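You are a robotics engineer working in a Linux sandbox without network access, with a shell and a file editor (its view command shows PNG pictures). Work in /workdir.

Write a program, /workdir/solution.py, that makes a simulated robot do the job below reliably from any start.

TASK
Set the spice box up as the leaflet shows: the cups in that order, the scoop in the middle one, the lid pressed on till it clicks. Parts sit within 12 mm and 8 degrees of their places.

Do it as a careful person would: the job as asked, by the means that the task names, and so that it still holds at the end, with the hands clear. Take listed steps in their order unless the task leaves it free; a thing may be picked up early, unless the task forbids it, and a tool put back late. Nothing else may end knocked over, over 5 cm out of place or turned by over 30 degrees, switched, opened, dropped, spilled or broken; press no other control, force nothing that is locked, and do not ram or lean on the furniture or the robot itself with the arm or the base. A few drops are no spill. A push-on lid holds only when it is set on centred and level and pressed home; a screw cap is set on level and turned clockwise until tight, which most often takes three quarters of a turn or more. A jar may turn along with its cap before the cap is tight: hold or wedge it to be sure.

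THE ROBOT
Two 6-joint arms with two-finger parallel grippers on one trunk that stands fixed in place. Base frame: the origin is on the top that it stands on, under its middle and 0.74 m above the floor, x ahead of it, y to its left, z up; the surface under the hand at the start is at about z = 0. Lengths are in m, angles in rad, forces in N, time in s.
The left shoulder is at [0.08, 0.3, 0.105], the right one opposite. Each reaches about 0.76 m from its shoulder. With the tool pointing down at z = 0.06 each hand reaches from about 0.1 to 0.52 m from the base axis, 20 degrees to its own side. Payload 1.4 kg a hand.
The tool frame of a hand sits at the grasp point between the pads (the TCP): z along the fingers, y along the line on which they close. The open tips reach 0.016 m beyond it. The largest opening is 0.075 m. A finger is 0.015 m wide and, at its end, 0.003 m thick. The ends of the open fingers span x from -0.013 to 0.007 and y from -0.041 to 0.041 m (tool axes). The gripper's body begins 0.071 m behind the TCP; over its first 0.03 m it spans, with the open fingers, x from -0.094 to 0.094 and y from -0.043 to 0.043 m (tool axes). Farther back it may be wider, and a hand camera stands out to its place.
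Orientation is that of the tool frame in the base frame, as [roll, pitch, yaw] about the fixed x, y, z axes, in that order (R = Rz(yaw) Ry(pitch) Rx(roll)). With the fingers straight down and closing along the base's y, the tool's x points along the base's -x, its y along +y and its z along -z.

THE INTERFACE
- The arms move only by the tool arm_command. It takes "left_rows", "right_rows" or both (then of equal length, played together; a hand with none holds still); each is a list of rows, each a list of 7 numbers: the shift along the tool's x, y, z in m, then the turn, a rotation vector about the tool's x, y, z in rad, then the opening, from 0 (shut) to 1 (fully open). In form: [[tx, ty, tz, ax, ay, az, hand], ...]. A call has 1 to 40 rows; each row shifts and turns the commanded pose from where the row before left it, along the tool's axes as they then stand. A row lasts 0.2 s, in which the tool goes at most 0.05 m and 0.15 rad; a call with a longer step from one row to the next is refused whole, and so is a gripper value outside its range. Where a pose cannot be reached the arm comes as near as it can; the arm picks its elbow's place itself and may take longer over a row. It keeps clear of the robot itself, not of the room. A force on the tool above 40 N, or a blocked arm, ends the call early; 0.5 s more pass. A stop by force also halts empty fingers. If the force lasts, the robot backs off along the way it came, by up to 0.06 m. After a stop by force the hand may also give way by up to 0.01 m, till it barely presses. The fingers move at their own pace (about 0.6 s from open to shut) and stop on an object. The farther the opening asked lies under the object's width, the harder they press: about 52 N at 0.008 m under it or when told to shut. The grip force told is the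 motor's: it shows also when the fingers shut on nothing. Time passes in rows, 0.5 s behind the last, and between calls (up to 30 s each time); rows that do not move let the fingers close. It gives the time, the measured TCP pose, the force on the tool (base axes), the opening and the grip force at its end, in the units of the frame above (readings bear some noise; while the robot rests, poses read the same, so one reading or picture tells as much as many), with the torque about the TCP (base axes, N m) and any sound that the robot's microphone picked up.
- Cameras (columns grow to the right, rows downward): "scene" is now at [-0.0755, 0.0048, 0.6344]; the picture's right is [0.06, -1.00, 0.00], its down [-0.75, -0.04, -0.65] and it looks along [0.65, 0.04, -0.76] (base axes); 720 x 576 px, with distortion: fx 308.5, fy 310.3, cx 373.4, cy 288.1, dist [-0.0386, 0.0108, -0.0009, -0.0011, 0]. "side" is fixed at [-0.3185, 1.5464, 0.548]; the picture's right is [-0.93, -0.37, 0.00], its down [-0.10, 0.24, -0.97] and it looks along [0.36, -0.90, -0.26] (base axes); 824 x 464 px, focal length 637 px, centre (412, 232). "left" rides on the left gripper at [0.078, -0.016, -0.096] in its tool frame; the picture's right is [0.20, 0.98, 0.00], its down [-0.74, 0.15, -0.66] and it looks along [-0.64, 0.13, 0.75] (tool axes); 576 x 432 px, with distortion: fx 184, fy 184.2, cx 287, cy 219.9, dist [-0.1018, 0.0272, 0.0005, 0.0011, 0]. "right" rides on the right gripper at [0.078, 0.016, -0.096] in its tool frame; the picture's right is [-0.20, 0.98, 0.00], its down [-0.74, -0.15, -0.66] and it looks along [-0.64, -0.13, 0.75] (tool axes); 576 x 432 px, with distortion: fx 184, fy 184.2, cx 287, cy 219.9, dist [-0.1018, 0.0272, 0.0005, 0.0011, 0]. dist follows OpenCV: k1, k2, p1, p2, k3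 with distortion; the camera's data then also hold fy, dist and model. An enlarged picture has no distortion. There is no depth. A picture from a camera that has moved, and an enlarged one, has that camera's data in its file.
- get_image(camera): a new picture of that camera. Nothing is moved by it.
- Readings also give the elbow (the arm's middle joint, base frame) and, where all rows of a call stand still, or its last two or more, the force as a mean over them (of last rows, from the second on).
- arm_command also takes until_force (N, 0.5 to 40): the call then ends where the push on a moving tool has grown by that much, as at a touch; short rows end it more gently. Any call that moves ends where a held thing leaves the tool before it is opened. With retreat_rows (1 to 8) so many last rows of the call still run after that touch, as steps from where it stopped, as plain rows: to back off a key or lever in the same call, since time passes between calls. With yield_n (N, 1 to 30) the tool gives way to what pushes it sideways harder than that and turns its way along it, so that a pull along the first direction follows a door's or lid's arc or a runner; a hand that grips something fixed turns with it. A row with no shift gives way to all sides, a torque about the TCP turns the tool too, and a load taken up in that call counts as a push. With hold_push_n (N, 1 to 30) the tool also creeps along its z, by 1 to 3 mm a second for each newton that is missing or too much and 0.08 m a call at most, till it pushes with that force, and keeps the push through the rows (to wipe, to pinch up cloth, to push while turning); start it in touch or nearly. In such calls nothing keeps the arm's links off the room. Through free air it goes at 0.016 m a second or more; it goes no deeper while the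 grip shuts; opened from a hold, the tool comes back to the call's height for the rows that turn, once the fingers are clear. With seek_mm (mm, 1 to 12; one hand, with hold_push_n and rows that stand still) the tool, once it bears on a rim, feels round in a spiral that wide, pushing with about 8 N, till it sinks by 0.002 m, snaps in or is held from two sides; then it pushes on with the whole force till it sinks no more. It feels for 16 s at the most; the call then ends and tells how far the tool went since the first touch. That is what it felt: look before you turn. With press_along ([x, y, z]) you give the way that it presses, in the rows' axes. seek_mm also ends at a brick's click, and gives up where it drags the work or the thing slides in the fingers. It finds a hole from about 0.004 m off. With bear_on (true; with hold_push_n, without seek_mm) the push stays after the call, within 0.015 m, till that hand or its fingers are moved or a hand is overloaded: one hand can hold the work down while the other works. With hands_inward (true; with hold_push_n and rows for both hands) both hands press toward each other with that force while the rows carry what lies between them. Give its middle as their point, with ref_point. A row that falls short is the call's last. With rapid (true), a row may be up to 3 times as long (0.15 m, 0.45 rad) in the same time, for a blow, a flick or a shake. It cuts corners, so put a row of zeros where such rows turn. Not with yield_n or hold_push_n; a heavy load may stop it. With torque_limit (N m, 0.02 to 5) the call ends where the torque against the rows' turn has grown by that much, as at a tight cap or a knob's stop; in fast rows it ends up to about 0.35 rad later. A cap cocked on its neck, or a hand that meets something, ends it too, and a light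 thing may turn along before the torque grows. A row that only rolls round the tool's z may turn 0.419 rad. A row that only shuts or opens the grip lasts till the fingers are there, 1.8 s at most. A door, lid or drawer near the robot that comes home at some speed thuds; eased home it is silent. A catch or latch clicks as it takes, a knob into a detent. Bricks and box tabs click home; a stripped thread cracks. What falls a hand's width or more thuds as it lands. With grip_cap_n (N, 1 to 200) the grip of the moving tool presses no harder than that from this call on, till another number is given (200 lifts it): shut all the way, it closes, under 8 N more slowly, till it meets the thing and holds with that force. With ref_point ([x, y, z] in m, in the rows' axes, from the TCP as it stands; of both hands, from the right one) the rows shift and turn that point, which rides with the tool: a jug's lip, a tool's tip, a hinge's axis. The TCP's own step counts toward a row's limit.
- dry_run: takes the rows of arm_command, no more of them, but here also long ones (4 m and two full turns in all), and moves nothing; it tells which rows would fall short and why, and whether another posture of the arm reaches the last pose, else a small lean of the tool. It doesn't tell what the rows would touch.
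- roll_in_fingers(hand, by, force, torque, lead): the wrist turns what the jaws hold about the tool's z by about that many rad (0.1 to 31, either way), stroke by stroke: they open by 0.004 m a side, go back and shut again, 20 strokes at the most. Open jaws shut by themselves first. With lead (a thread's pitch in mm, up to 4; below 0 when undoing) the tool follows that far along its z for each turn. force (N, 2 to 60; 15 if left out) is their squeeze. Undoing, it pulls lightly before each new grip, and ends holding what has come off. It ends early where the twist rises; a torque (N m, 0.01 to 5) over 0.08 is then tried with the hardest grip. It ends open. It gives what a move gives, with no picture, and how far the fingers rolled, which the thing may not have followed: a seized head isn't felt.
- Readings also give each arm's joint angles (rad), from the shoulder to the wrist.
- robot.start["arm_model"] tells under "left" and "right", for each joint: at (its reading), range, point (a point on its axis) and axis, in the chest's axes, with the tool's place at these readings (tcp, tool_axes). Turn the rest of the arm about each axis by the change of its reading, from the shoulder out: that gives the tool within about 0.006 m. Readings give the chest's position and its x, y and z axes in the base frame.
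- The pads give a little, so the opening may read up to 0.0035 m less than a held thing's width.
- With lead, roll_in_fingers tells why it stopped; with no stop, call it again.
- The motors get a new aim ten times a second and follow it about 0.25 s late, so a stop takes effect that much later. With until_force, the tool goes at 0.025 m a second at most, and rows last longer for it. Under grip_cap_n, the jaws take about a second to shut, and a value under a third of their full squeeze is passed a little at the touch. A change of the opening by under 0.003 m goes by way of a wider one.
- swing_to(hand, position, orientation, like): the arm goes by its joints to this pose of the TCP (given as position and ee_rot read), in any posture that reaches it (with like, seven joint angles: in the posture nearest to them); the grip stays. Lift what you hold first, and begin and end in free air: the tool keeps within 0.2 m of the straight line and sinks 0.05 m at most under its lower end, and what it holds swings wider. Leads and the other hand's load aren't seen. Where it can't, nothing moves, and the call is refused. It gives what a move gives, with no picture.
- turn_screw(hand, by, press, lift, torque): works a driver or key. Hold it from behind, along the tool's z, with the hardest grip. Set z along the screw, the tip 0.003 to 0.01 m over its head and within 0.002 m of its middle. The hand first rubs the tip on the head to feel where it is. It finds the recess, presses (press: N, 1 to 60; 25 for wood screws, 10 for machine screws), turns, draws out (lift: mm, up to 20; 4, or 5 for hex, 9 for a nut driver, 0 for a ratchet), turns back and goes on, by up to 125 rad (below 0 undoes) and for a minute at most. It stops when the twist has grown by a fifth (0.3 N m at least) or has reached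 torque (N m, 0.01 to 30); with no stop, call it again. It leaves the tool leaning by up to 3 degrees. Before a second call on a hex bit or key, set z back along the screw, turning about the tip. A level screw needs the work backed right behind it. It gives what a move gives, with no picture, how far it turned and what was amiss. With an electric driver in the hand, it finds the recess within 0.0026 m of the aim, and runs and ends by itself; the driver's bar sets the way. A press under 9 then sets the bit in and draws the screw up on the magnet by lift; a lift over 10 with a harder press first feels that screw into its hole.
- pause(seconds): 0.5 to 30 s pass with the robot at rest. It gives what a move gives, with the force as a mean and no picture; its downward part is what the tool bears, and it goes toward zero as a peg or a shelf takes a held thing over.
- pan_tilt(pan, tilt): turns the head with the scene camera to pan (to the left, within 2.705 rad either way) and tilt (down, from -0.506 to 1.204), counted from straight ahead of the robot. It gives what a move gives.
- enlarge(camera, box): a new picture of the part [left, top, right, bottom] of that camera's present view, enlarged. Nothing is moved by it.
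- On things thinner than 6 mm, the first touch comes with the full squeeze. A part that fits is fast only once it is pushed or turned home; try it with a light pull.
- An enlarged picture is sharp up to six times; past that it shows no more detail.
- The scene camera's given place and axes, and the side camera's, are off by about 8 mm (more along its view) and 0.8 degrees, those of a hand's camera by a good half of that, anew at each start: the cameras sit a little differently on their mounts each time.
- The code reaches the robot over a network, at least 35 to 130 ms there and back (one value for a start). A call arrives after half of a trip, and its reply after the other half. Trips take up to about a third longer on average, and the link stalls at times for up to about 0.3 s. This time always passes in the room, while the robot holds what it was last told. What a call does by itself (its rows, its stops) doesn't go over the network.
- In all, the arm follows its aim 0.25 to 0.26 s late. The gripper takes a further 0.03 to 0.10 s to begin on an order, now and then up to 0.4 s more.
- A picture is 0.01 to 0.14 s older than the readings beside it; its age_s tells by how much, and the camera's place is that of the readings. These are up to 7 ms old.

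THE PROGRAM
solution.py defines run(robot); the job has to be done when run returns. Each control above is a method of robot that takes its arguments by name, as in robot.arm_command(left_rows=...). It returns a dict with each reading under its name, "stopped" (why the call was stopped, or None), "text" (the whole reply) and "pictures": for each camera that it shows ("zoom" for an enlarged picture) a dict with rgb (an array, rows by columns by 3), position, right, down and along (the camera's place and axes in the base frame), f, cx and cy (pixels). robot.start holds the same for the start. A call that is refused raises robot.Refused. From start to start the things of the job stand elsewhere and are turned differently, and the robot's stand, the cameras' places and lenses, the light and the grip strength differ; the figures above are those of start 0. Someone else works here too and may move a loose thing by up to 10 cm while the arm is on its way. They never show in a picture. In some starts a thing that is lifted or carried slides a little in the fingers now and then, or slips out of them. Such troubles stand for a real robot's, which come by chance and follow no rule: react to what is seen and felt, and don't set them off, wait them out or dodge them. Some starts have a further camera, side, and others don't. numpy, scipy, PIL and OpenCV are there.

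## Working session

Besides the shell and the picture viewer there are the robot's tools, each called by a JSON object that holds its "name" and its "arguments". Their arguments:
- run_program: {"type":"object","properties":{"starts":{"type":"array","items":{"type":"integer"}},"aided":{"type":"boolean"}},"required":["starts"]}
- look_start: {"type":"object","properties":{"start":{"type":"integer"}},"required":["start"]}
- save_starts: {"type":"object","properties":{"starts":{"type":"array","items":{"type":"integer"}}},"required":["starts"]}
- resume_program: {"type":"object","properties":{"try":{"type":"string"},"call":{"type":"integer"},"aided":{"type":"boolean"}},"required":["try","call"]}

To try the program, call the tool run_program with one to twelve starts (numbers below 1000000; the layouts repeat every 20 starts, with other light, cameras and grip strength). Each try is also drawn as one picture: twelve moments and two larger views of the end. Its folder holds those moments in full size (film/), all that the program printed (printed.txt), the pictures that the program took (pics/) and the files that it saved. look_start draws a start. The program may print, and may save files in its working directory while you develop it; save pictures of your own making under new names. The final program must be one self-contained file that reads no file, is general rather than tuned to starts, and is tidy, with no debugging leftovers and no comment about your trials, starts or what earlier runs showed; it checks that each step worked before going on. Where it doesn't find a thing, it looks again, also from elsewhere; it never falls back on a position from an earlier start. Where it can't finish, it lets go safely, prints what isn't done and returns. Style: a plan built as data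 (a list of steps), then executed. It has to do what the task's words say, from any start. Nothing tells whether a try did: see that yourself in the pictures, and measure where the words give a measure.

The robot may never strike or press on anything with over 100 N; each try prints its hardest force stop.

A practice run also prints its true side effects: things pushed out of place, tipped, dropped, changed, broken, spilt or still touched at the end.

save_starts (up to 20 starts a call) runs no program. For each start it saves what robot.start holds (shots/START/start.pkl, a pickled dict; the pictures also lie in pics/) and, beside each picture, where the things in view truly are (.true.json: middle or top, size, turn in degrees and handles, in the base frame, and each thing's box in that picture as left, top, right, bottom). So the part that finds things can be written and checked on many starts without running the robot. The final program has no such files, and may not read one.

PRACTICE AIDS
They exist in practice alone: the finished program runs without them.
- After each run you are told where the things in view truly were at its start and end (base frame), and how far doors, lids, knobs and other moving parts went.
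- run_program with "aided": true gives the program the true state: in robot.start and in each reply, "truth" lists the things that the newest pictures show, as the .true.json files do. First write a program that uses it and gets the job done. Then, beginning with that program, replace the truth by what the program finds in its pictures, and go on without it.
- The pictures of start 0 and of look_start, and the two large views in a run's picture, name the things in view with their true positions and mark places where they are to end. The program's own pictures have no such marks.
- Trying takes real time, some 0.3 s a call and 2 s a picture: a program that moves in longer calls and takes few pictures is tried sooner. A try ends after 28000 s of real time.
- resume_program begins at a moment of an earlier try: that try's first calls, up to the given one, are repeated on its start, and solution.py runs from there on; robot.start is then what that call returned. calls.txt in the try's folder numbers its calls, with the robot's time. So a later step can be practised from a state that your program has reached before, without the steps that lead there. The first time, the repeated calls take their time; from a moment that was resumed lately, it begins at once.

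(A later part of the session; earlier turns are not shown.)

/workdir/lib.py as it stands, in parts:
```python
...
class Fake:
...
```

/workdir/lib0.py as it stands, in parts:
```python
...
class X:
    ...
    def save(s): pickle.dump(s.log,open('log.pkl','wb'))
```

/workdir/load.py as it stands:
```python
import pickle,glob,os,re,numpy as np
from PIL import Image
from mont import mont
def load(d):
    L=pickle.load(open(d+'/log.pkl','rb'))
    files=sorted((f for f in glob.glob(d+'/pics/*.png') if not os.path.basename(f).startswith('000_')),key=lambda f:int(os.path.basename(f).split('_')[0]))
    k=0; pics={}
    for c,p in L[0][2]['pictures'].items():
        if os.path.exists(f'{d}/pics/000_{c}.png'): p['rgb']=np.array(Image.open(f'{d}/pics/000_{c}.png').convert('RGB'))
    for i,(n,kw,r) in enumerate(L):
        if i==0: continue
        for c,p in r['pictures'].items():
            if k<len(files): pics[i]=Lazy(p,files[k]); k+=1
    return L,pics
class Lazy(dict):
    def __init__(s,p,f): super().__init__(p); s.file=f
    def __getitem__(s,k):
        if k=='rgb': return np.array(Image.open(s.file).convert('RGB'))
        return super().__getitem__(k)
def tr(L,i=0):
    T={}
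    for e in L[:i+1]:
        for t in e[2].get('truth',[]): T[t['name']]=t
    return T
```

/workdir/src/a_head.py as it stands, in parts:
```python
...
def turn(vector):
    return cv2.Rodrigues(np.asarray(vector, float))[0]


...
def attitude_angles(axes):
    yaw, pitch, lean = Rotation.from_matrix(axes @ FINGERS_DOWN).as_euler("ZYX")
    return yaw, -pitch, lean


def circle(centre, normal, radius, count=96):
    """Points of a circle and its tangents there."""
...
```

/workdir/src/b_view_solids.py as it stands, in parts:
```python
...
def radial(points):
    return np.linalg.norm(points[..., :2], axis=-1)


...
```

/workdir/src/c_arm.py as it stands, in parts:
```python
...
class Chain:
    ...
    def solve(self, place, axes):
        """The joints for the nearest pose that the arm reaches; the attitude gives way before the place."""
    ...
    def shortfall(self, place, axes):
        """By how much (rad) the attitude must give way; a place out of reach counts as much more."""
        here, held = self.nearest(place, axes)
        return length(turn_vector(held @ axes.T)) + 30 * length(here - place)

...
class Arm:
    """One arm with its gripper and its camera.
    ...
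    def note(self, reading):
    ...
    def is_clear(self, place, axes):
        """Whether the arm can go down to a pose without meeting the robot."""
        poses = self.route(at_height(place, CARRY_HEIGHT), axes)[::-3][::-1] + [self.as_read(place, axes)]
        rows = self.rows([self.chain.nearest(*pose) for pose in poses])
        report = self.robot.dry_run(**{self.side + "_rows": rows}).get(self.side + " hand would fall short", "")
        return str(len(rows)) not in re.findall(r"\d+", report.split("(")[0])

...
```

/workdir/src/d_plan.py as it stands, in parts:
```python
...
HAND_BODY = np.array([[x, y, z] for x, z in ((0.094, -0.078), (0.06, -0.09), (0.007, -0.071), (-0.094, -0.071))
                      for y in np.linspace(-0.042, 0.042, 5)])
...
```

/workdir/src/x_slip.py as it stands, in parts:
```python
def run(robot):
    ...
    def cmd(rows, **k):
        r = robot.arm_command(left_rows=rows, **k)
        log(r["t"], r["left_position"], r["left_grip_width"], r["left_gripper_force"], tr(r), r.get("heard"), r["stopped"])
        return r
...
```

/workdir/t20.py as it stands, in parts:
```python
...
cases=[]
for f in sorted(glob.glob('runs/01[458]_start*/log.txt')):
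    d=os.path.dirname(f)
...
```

View /workdir/m.png

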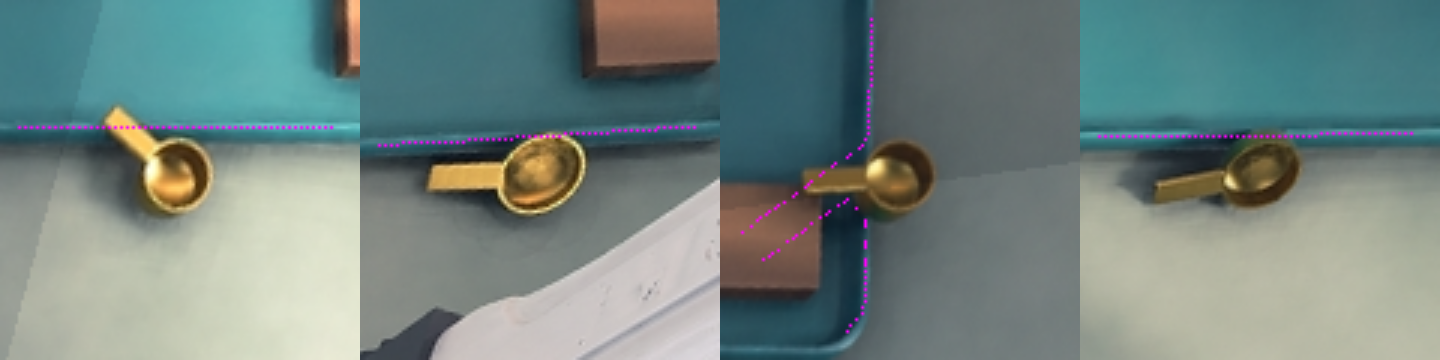

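```bash
cd /workdir && cat > t26.py <<'E'
from lib import *
import collections
D=[]; why=collections.Counter()
for d in sorted(glob.glob('runs/01[458]_start*')):
    L,p=load(d); f=Fake(L,p); A={s:Arm(f,s) for s in ('left','right')}
    last=L[0][2]
    for n,kw,r in L[1:]:
        if n=='arm_command': last=r
        if n!='dry_run': continue
        side='left' if 'left_rows' in kw else 'right'; a=A[side]; a.note(last); pl,ax=a.read_pose
        for row in kw[side+'_rows']: pl=pl+ax@row[:3]; ax=ax@turn(row[3:6])
        rep=r.get(side+' hand would fall short','')
        blocked=str(len(kw[side+'_rows'])) in re.findall(r'\d+',rep.split('(')[0])
        if blocked: why[re.sub(r'[\d.]+','#',rep.split('(',1)[1])[:150]]+=1
        q=a.chain.solve(pl,ax); yaw,tilt,lean=attitude_angles(ax)
        D.append(dict(side=side,pl=pl,ax=ax,q=q,foot=a.foot,blocked=blocked,rep=rep,other=np.array(last[('left' if side=='right' else 'right')+'_position']),d=d,short=a.chain.shortfall(pl,ax)))
pickle.dump(D,open('dry.pkl','wb')); print(len(D),sum(x['blocked'] for x in D)); 
for k,v in why.most_common(8): print(v,k)
print([x['rep'] for x in D if x['blocked']][::200])
E
python t26.py
```

```text
2447 866
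703 row #: the arm would meet the robot's body; short by # m and # rad; no clear posture reaches the last pose from here; it does with the tool turned by 
86 row #: the arm would meet the other arm; short by # m and # rad; another posture of the arm reaches the last pose)
53 row #: the arm would meet the robot's body; short by # m and # rad; no clear posture reaches the last pose from here)
11 row #: joint # at its end (# is at the shoulder); short by # m and # rad; no clear posture reaches the last pose from here; it does with the tool turn
7 row #: the arm would meet the robot's body; short by # m and # rad; another posture of the arm reaches the last pose)
6 row #: the arm would meet the other arm; short by # m and # rad; no clear posture reaches the last pose from here; it does with the tool turned by [#,
['row 12, 13, 14, 15 (row 12: the arm would meet the other arm; short by 0.013 m and 0.017 rad; another posture of the arm reaches the last pose)', 'row 7, 8 (row 7: joint 4 at its end (1 is at the shoulder); short by 0.007 m and 0.0 rad; no clear posture reaches the last pose from here; it does with the tool turned by [-0.262, 0.017, 0.07] rad about the base axes)', "row 8 (row 8: the arm would meet the robot's body; short by 0.047 m and 0.0 rad; no clear posture reaches the last pose from here; it does with the tool turned by [-0.175, 0.436, -0.227] rad about the base axes)", "row 9 (row 9: the arm would meet the robot's body; short by 0.077 m and 0.052 rad; no clear posture reaches the last pose from here; it does with the tool turned by [0.017, 0.489, 0.175] rad about the base axes)", "row 10 (row 10: the arm would meet the robot's body; short by 0.075 m and 0.105 rad; no clear posture reaches the last pose from here; it does with the tool turned by [-0.349, 0.279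, -0.262] rad about the base axes)"]
```

```bash
cd /workdir && cat > t27.py <<'E'
from lib import *
D=[x for x in pickle.load(open('dry.pkl','rb')) if 'other arm' not in x['rep'] and 'at its end' not in x['rep']]
y=np.array([x['blocked'] for x in D])
def feats(x):
    pl,ax,foot=x['pl'],x['ax'],x['foot']
    wrist=pl-0.16*ax[:,2]; body=pl+HAND_BODY@ax.T
    return radial(wrist-foot), radial(np.vstack([body,pl])-foot).min(), radial(np.vstack([body,pl])).min(), radial(pl-foot), x['q'][2], x['q'][1]
F=np.array([feats(x) for x in D])
im=np.full((520,1500,3),255,np.uint8)
for j,(a,b,la) in enumerate(((0,1,'wrist-foot vs body-foot'),(2,1,'body-post vs body-foot'),(3,0,'tcp-foot vs wrist-foot'))):
    for k in range(0,31,5):
        cv2.line(im,(j*500+k*16,0),(j*500+k*16,500),(220,220,220)); cv2.line(im,(j*500,500-k*16),(j*500+480,500-k*16),(220,220,220))
    for f,bl in zip(F,y): 
        if f[a]<.3 and f[b]<.3: cv2.circle(im,(int(j*500+f[a]*1600),int(500-f[b]*1600)),2,(255,0,0) if bl else (0,0,255),-1)
    cv2.putText(im,la,(j*500+100,515),0,.5,(0,0,0))
Image.fromarray(im).save('m.png')
E
python t27.py
```

```text
(no output)
```

View /workdir/m.png

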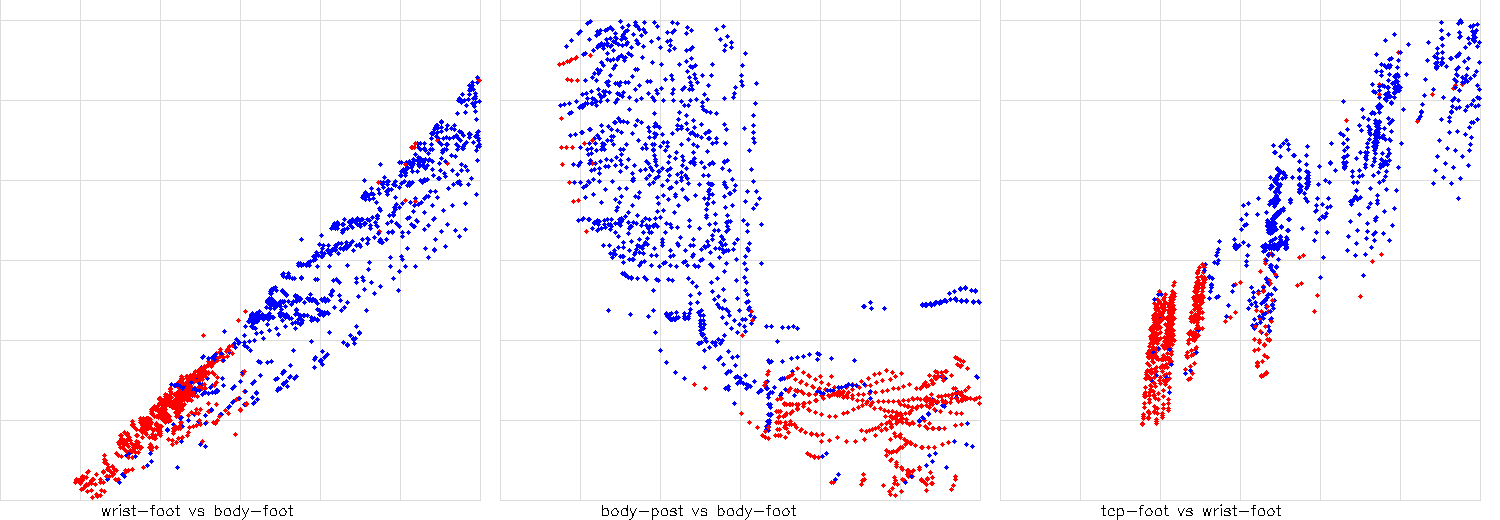

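```bash
cd /workdir && wc -l src/* && cat build.sh
```

```text
  149 src/a_head.py
  196 src/b_view.py
  165 src/b_view_solids.py
  293 src/c_arm.py
  127 src/d_plan.py
   56 src/dev.py
  158 src/e_survey.py
  470 src/f_work.py
   20 src/x_collect.py
   30 src/x_look.py
   22 src/x_play.py
   23 src/x_probe.py
   29 src/x_runup.py
   13 src/x_slip.py
 1751 total
#!/bin/bash
cd /workdir; cat src/[a-h]_*.py src/dev.py src/${1:-x_probe}.py > solution.py
```

```bash
cd /workdir && cat src/a_head.py src/b_view.py
```

```text
"""Sets up the spice box as its leaflet shows: seven cups, the scoop, the lid.

The head camera finds the things.  Every grip and every placing is then steered
with the hand's camera, which measures the rims of cups and tin against the
fingertips, so that the errors of the arm's own readings drop out.
"""
import heapq
import itertools
import re
from collections import namedtuple

import cv2
import numpy as np
from scipy.optimize import linear_sum_assignment
from scipy.spatial.transform import Rotation

UP = np.array([0.0, 0.0, 1.0])
FINGERS_DOWN = np.diag([-1.0, 1.0, -1.0])

# The ring of cups as the leaflet shows it from above: clockwise from the far side.
MIDDLE = "turmeric"
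RING = ["chilli", "coconut", "mustard", "pink salt", "cardamom", "cumin"]
CUPS = [MIDDLE] + RING

# How the spices look (red, green, blue).
COLOURS = {"turmeric": (155, 107, 31), "chilli": (120, 38, 39), "coconut": (184, 177, 172), "mustard": (30, 32, 42),
           "pink salt": (160, 108, 118), "cardamom": (84, 112, 65), "cumin": (85, 66, 50)}

# The things (m).  A rim's radius is that of the middle of its top face.
RIM_WIDTH = 0.0015
CUP_RIM, CUP_RADIUS, CUP_HEIGHT, SPICE_DEPTH = 0.02725, 0.0278, 0.042, 0.013
TIN_RIM, TIN_INSIDE, TIN_HEIGHT, TIN_FLOOR = 0.0904, 0.0895, 0.05, 0.004
BOWL, BOWL_WALL, BOWL_TAPER, BOWL_DEPTH, BOWL_FOOT, SCOOP_HEIGHT = 0.012, 0.00105, 0.0005, 0.0075, 0.0081, 0.012
HANDLE_END, HANDLE_HALF, HANDLE_THICK, HANDLE_BEVEL = 0.0319, 0.0039, 0.0025, 0.00085
KNOB, KNOB_BEVEL, KNOB_HEAD, KNOB_NECK, KNOB_HEIGHT = 0.0159, 0.002, 0.0158, 0.0116, 0.0252
LID_RADIUS, LID_HEIGHT, LID_PROUD = 0.096, 0.037, 0.028
TRAY_FLOOR, TRAY_HEIGHT, TRAY_RIM = 0.004, 0.012, 0.006
RING_RADIUS = 0.0587

# The hand (m, rad, N).
FULL_GAP = 0.075
FINGERTIP = np.array([0.0, 0.0, 0.016])
CARRY_HEIGHT = 0.12
OPEN_GROUND = 0.44
RUN_UP = np.array([0.018, 0.014, 0.014, 0.03, 0.03, 0.03])
SETTLING_ROWS = 3
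TOUCH, PRESS = 12, 28


class Trouble(Exception):
    """A step did not work out."""


# ---------------------------------------------------------------- geometry

def turn(vector):
    return cv2.Rodrigues(np.asarray(vector, float))[0]


def turn_vector(matrix):
    return Rotation.from_matrix(matrix).as_rotvec()


def unit(vector):
    vector = np.asarray(vector, float)
    return vector / np.maximum(np.linalg.norm(vector, axis=-1, keepdims=True), 1e-12)


def length(vector):
    return float(np.linalg.norm(vector))


def wrap(angle):
    return (angle + np.pi) % (2 * np.pi) - np.pi


def heading(angle):
    return np.array([np.cos(angle), np.sin(angle), 0.0])


def bearing(vector):
    return float(np.arctan2(vector[1], vector[0]))


def at_height(point, z):
    return np.array([point[0], point[1], z])


def proper(matrix):
    u, _, vt = np.linalg.svd(matrix)
    return u @ vt


def align(a, b):
    """The least turn that takes direction a to direction b."""
    a, b = unit(a), unit(b)
    axis = np.cross(a, b)
    return turn(unit(axis) * np.arctan2(length(axis), a @ b))


def attitude(yaw, tilt, lean=0.0):
    """Tool axes: facing along yaw, the fingers tilted ahead about the line on which they close."""
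    return turn([0, 0, yaw]) @ turn([0, -tilt, 0]) @ turn([lean, 0, 0]) @ FINGERS_DOWN


def attitude_angles(axes):
    yaw, pitch, lean = Rotation.from_matrix(axes @ FINGERS_DOWN).as_euler("ZYX")
    return yaw, -pitch, lean


def circle(centre, normal, radius, count=96):
    """Points of a circle and its tangents there."""
    a = unit(np.cross([0, 1, 0], normal))
    b = np.cross(unit(normal), a)
    t = np.arange(count)[:, None] * 2 * np.pi / count
    return centre + radius * (np.cos(t) * a + np.sin(t) * b), np.cos(t) * b - np.sin(t) * a



class Solid(namedtuple("Solid", "centre axes seen", defaults=(np.eye(3), 0.0))):
    """A thing's pose: the middle of its top and its axes, with the share of its edges that a picture showed."""

    @property
    def normal(self):
        return self.axes[:, 2]

    @property
    def yaw(self):
        return bearing(self.axes[:, 0])

    @property
    def slant(self):
        return float(np.arccos(min(self.axes[2, 2], 1.0)))

    def at(self, point):
        return self.centre + point @ self.axes.T

    def own(self, point):
        return (point - self.centre) @ self.axes

    def carrying(self, other):
        """A pose that is given in this one's axes, in the axes that this one is given in."""
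        return Solid(self.at(other.centre), self.axes @ other.axes, other.seen)

    def relative(self, other):
        return Solid(self.own(other.centre), self.axes.T @ other.axes, other.seen)

    def upright(self):
        return self._replace(axes=turn(self.yaw * UP))

# ---------------------------------------------------------------- pictures

class View:
    """A picture with its camera's model; place and axes may be given in any frame."""

    def __init__(self, picture, place=None, axes=None):
        self.image = np.asarray(picture["rgb"], np.float32)
        self.size = np.array(self.image.shape[1::-1])
        self.focal = np.array([picture["f"], picture.get("fy", picture["f"])], float)
        self.middle = np.array([picture["cx"], picture["cy"]], float) - 0.5
        self.bend = np.array(picture.get("dist", np.zeros(5)), float)
        self.place = np.array(picture["position"], float) if place is None else place
        given = np.column_stack([picture["right"], picture["down"], picture["along"]])
        self.axes = proper(given) if axes is None else axes

    def _distortion(self, q):
        k1, k2, p1, p2, _ = self.bend
        x, y = q[..., 0], q[..., 1]
        r = np.minimum(x * x + y * y, 9.0)
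        shift = np.stack([2 * p1 * x * y + p2 * (r + 2 * x * x), p1 * (r + 2 * y * y) + 2 * p2 * x * y], -1)
        return (1 + k1 * r + k2 * r * r)[..., None], shift

    def pixel(self, points):
        local = (points - self.place) @ self.axes
        q = local[..., :2] / np.maximum(local[..., 2:], 1e-3)
        gain, shift = self._distortion(q)
        return (q * gain + shift) * self.focal + self.middle

    def ray(self, pixels):
        q = seen = (np.asarray(pixels, float) - self.middle) / self.focal
        for _ in range(15):
            gain, shift = self._distortion(q)
            q = (seen - shift) / gain
        return unit(np.concatenate([q, np.ones_like(q[..., :1])], -1)) @ self.axes.T

    def on_level(self, pixels, z):
        rays = self.ray(pixels)
        return self.place + rays * (z - self.place[2]) / rays[..., 2:]

    def shows(self, pixels, margin=2):
        return np.all((pixels >= margin) & (pixels <= self.size - 1 - margin), -1)

    def scale(self, point):
        """Pixels to the metre at a point."""
        across = unit(np.cross(point - self.place, self.axes[:, 1]))
        return 1e3 * length(self.pixel(point + 1e-3 * across) - self.pixel(point))

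    def outline(self, points, tangents):
        """Pixels of a curve and the picture's normals to it."""
        pixels = self.pixel(points)
        t = unit(self.pixel(points + 1e-4 * tangents) - pixels)
        return pixels, np.stack([-t[..., 1], t[..., 0]], -1)


def sample(image, pixels):
    pixels = np.asarray(pixels, np.float32)
    if pixels.ndim == 2:
        return sample(image, pixels[None])[0]
    if len(pixels) > 20000:
        return np.concatenate([sample(image, part) for part in np.array_split(pixels, 2)])
    return cv2.remap(image, pixels[..., 0], pixels[..., 1], cv2.INTER_LINEAR, borderMode=cv2.BORDER_REPLICATE)


def blur(image, sigma):
    return cv2.GaussianBlur(image, (0, 0), max(sigma, 0.5))


class Steps:
    """Responds to edges at which a one-channel image rises along the normal."""

    def __init__(self, image, width):
        self.width = width
        self.image = blur(image, 0.3 * width)

    def __call__(self, pixels, normals):
        side = 0.5 * self.width * normals
        return sample(self.image, pixels + side) - sample(self.image, pixels - side)


class Edges:
    """Responds to any change of colour along the normal."""

    def __init__(self, image, width):
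        self.width = width
        image = blur(image, 0.25 * np.median(width))
        self.slopes = [cv2.Sobel(image, cv2.CV_32F, *order, scale=0.25) for order in ((1, 0), (0, 1))]

    def __call__(self, pixels, normals):
        normals = np.float32(normals)
        slope = sample(self.slopes[0], pixels) * normals[:, :1] + sample(self.slopes[1], pixels) * normals[:, 1:]
        return np.sqrt(np.einsum("...i,...i", slope, slope))


class Rims:
    """Responds to a mirroring rim: a thin bright line from afar, the innermost band of any shade from close by."""

    def __init__(self, image, width):
        self.wide = width > 2.6
        self.width = np.maximum(width, 1.8)
        self.edges = Edges(image, 0.5 * self.width)
        self.whiteness = blur(image.min(axis=2), 0.5)

    def __call__(self, pixels, normals):
        side = 0.5 * self.width[:, None] * normals
        outer, middle, inner, within = (self.edges(pixels + k * side, normals) for k in (1, 0, -1, -3))
        left, line, right = (sample(self.whiteness, pixels + k * side) for k in (2.4, 0, -2.4))
        return np.where(self.wide, 1.5 * (np.sqrt(outer * inner) - middle) - within, line - np.maximum(left, right))


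def best_shift(detector, pixels, normals, reach):
    """The shift within reach (pixels) that lays a curve best on the detector's marks, and its score."""
    pace = max(1.0, 0.6 * np.median(detector.width), reach / 30)
    shifts = np.stack(np.meshgrid(ticks(reach, pace), ticks(reach, pace)), -1).reshape(-1, 1, 2)
    scores = np.sqrt(np.clip(detector(shifts + pixels, normals), 0, 20)).mean(1)
    return shifts[np.argmax(scores), 0], scores.max()


def nearest_marks(detector, pixels, normals, reach):
    """For each point of a curve: how far along the normal the best mark lies, and its strength."""
    steps = ticks(reach + 0.125, 0.125)[:, None]
    response = detector(pixels + (steps * detector.width)[..., None] * normals, normals)
    best = np.argmax((response * (1 - 0.5 * (steps / reach) ** 2))[1:-1], 0) + 1
    a, b, c = (response[best + k, np.arange(len(best))] for k in (-1, 0, 1))
    return (steps[best, 0] + np.clip((a - c) / (2 * np.minimum(a - 2 * b + c, -1e-6)), -0.5, 0.5) / 8) * detector.width, b


def fit_curve(view, detector, model, guess, spread, prior=None, reaches=(3, 2, 1, 1), faint=4.0):
    """Fits model(x) -> (points, tangents) to a picture.  Gives x and which points were seen."""
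    x, spread = np.array(guess, float), np.array(spread, float)
    prior = x.copy() if prior is None else np.array(prior, float)
    for reach in reaches:
        pixels, normals = view.outline(*model(x))
        offsets, strength = nearest_marks(detector, pixels, normals, reach)
        marks = pixels + offsets[:, None] * normals
        trust = np.clip((strength / faint - 1) / 4, 0, 1) * view.shows(marks)
        slopes = np.stack([((view.pixel(model(x + 1e-3 * d)[0]) - pixels) * normals).sum(1) * 1e3
                           for d in np.diag(spread)], 1)
        for stage in range(7):
            miss = ((marks - view.pixel(model(x)[0])) * normals).sum(1)
            cut = max(reach * (0.9 - 0.1 * stage), 0.4) * detector.width
            weights = trust * np.maximum(1 - (miss / cut) ** 2, 0) ** 2 * 4 / cut ** 2
            normal = slopes.T @ (slopes * weights[:, None]) + np.eye(len(x))
            x = x + spread * np.linalg.solve(normal, slopes.T @ (weights * miss) - (x - prior) / spread)
    return x, (trust > 0.1) & (np.abs(miss) < np.maximum(0.25 * detector.width, 1.0))


def ticks(reach, pace):
    count = int(reach / pace + 0.5)
    return np.arange(-count, count + 1) * reach / max(count, 1)


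def peaks(points, scores, apart, count):
    """The indices of the best points that lie apart from each other."""
    chosen, scores = [], np.array(scores, float)
    while len(chosen) < count and np.isfinite(scores.max()):
        chosen.append(int(np.argmax(scores)))
        scores[np.linalg.norm(points - points[chosen[-1]], axis=1) < apart] = -np.inf
    return chosen


def find_ring(view, guess, radius, search, depth, slant, cups=(), trust=0.02):
    """Looks for a rim within search (m) across, depth (m) along its axis and slant (rad) of the guess.

    The rims of cups, given by their offsets, are fitted along with it.  With a
    small trust (m) the rim stays near the guessed depth unless the picture says otherwise.
    """
    rims = [(np.zeros(3), radius, 96)] + [(offset, CUP_RIM, 48) for offset in cups]
    points, tangents = (np.vstack(part) for part in zip(*(circle(c, UP, r, n) for c, r, n in rims)))
    frame = guess.axes

    def model(x, every=1):
        axes = frame @ turn(x[3:])
        return guess.at(x[:3]) + points[::every] @ axes.T, tangents[::every] @ axes.T

    curve, along = model(np.zeros(6))
    pixels, normals = view.outline(curve, along)
    beside = view.pixel(curve + RIM_WIDTH * np.cross(along, guess.normal))
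    widths = np.clip(np.abs(((beside - pixels) * normals).sum(1)), 0, 16)
    pace = max(0.0015, search / 10)
    rough = Edges(view.image, np.clip(1.2 * np.median(widths) * pace / RIM_WIDTH, 3, 16))
    sight = frame.T @ (guess.centre - view.place)
    steps = ticks(depth, 0.6 * pace * abs(sight[2]) / radius)
    shifts = np.array([[x, y, 0] + far * sight / sight[2] for far in steps
                       for x in ticks(search, pace) for y in ticks(search, pace)])
    seeds, scores = [], []
    for a, b in itertools.product(ticks(slant, 1.5 * pace / radius), repeat=2):
        trial = view.pixel(model(np.array([0, 0, 0, a, b, 0]), 2)[0] + (shifts @ frame.T)[:, None])
        scores.append((np.sqrt(np.minimum(rough(trial, normals[::2]), 20)) * view.shows(trial)).mean(1))
        seeds.append(np.hstack([shifts, np.tile([a, b, 0], (len(shifts), 1))]))
    seeds, detector, fits = np.vstack(seeds), Rims(view.image, widths), []
    for index in peaks(seeds * [1, 1, 1, radius, radius, 0], np.hstack(scores), 2 * pace, 6 if search > 0.015 else 3):
        spread = [0.02, 0.02, trust, slant, slant, 0.05 if np.abs(cups).max(initial=0) > 0.03 else 1e-6]
        fits.append(fit_curve(view, detector, model, seeds[index], spread, np.zeros(6), (4, 3, 2, 1, 1)))
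    x, seen = max(fits, key=lambda fit: fit[1].sum())
    return Solid(guess.at(x[:3]), frame @ turn(x[3:]), seen.sum() / 96)
```

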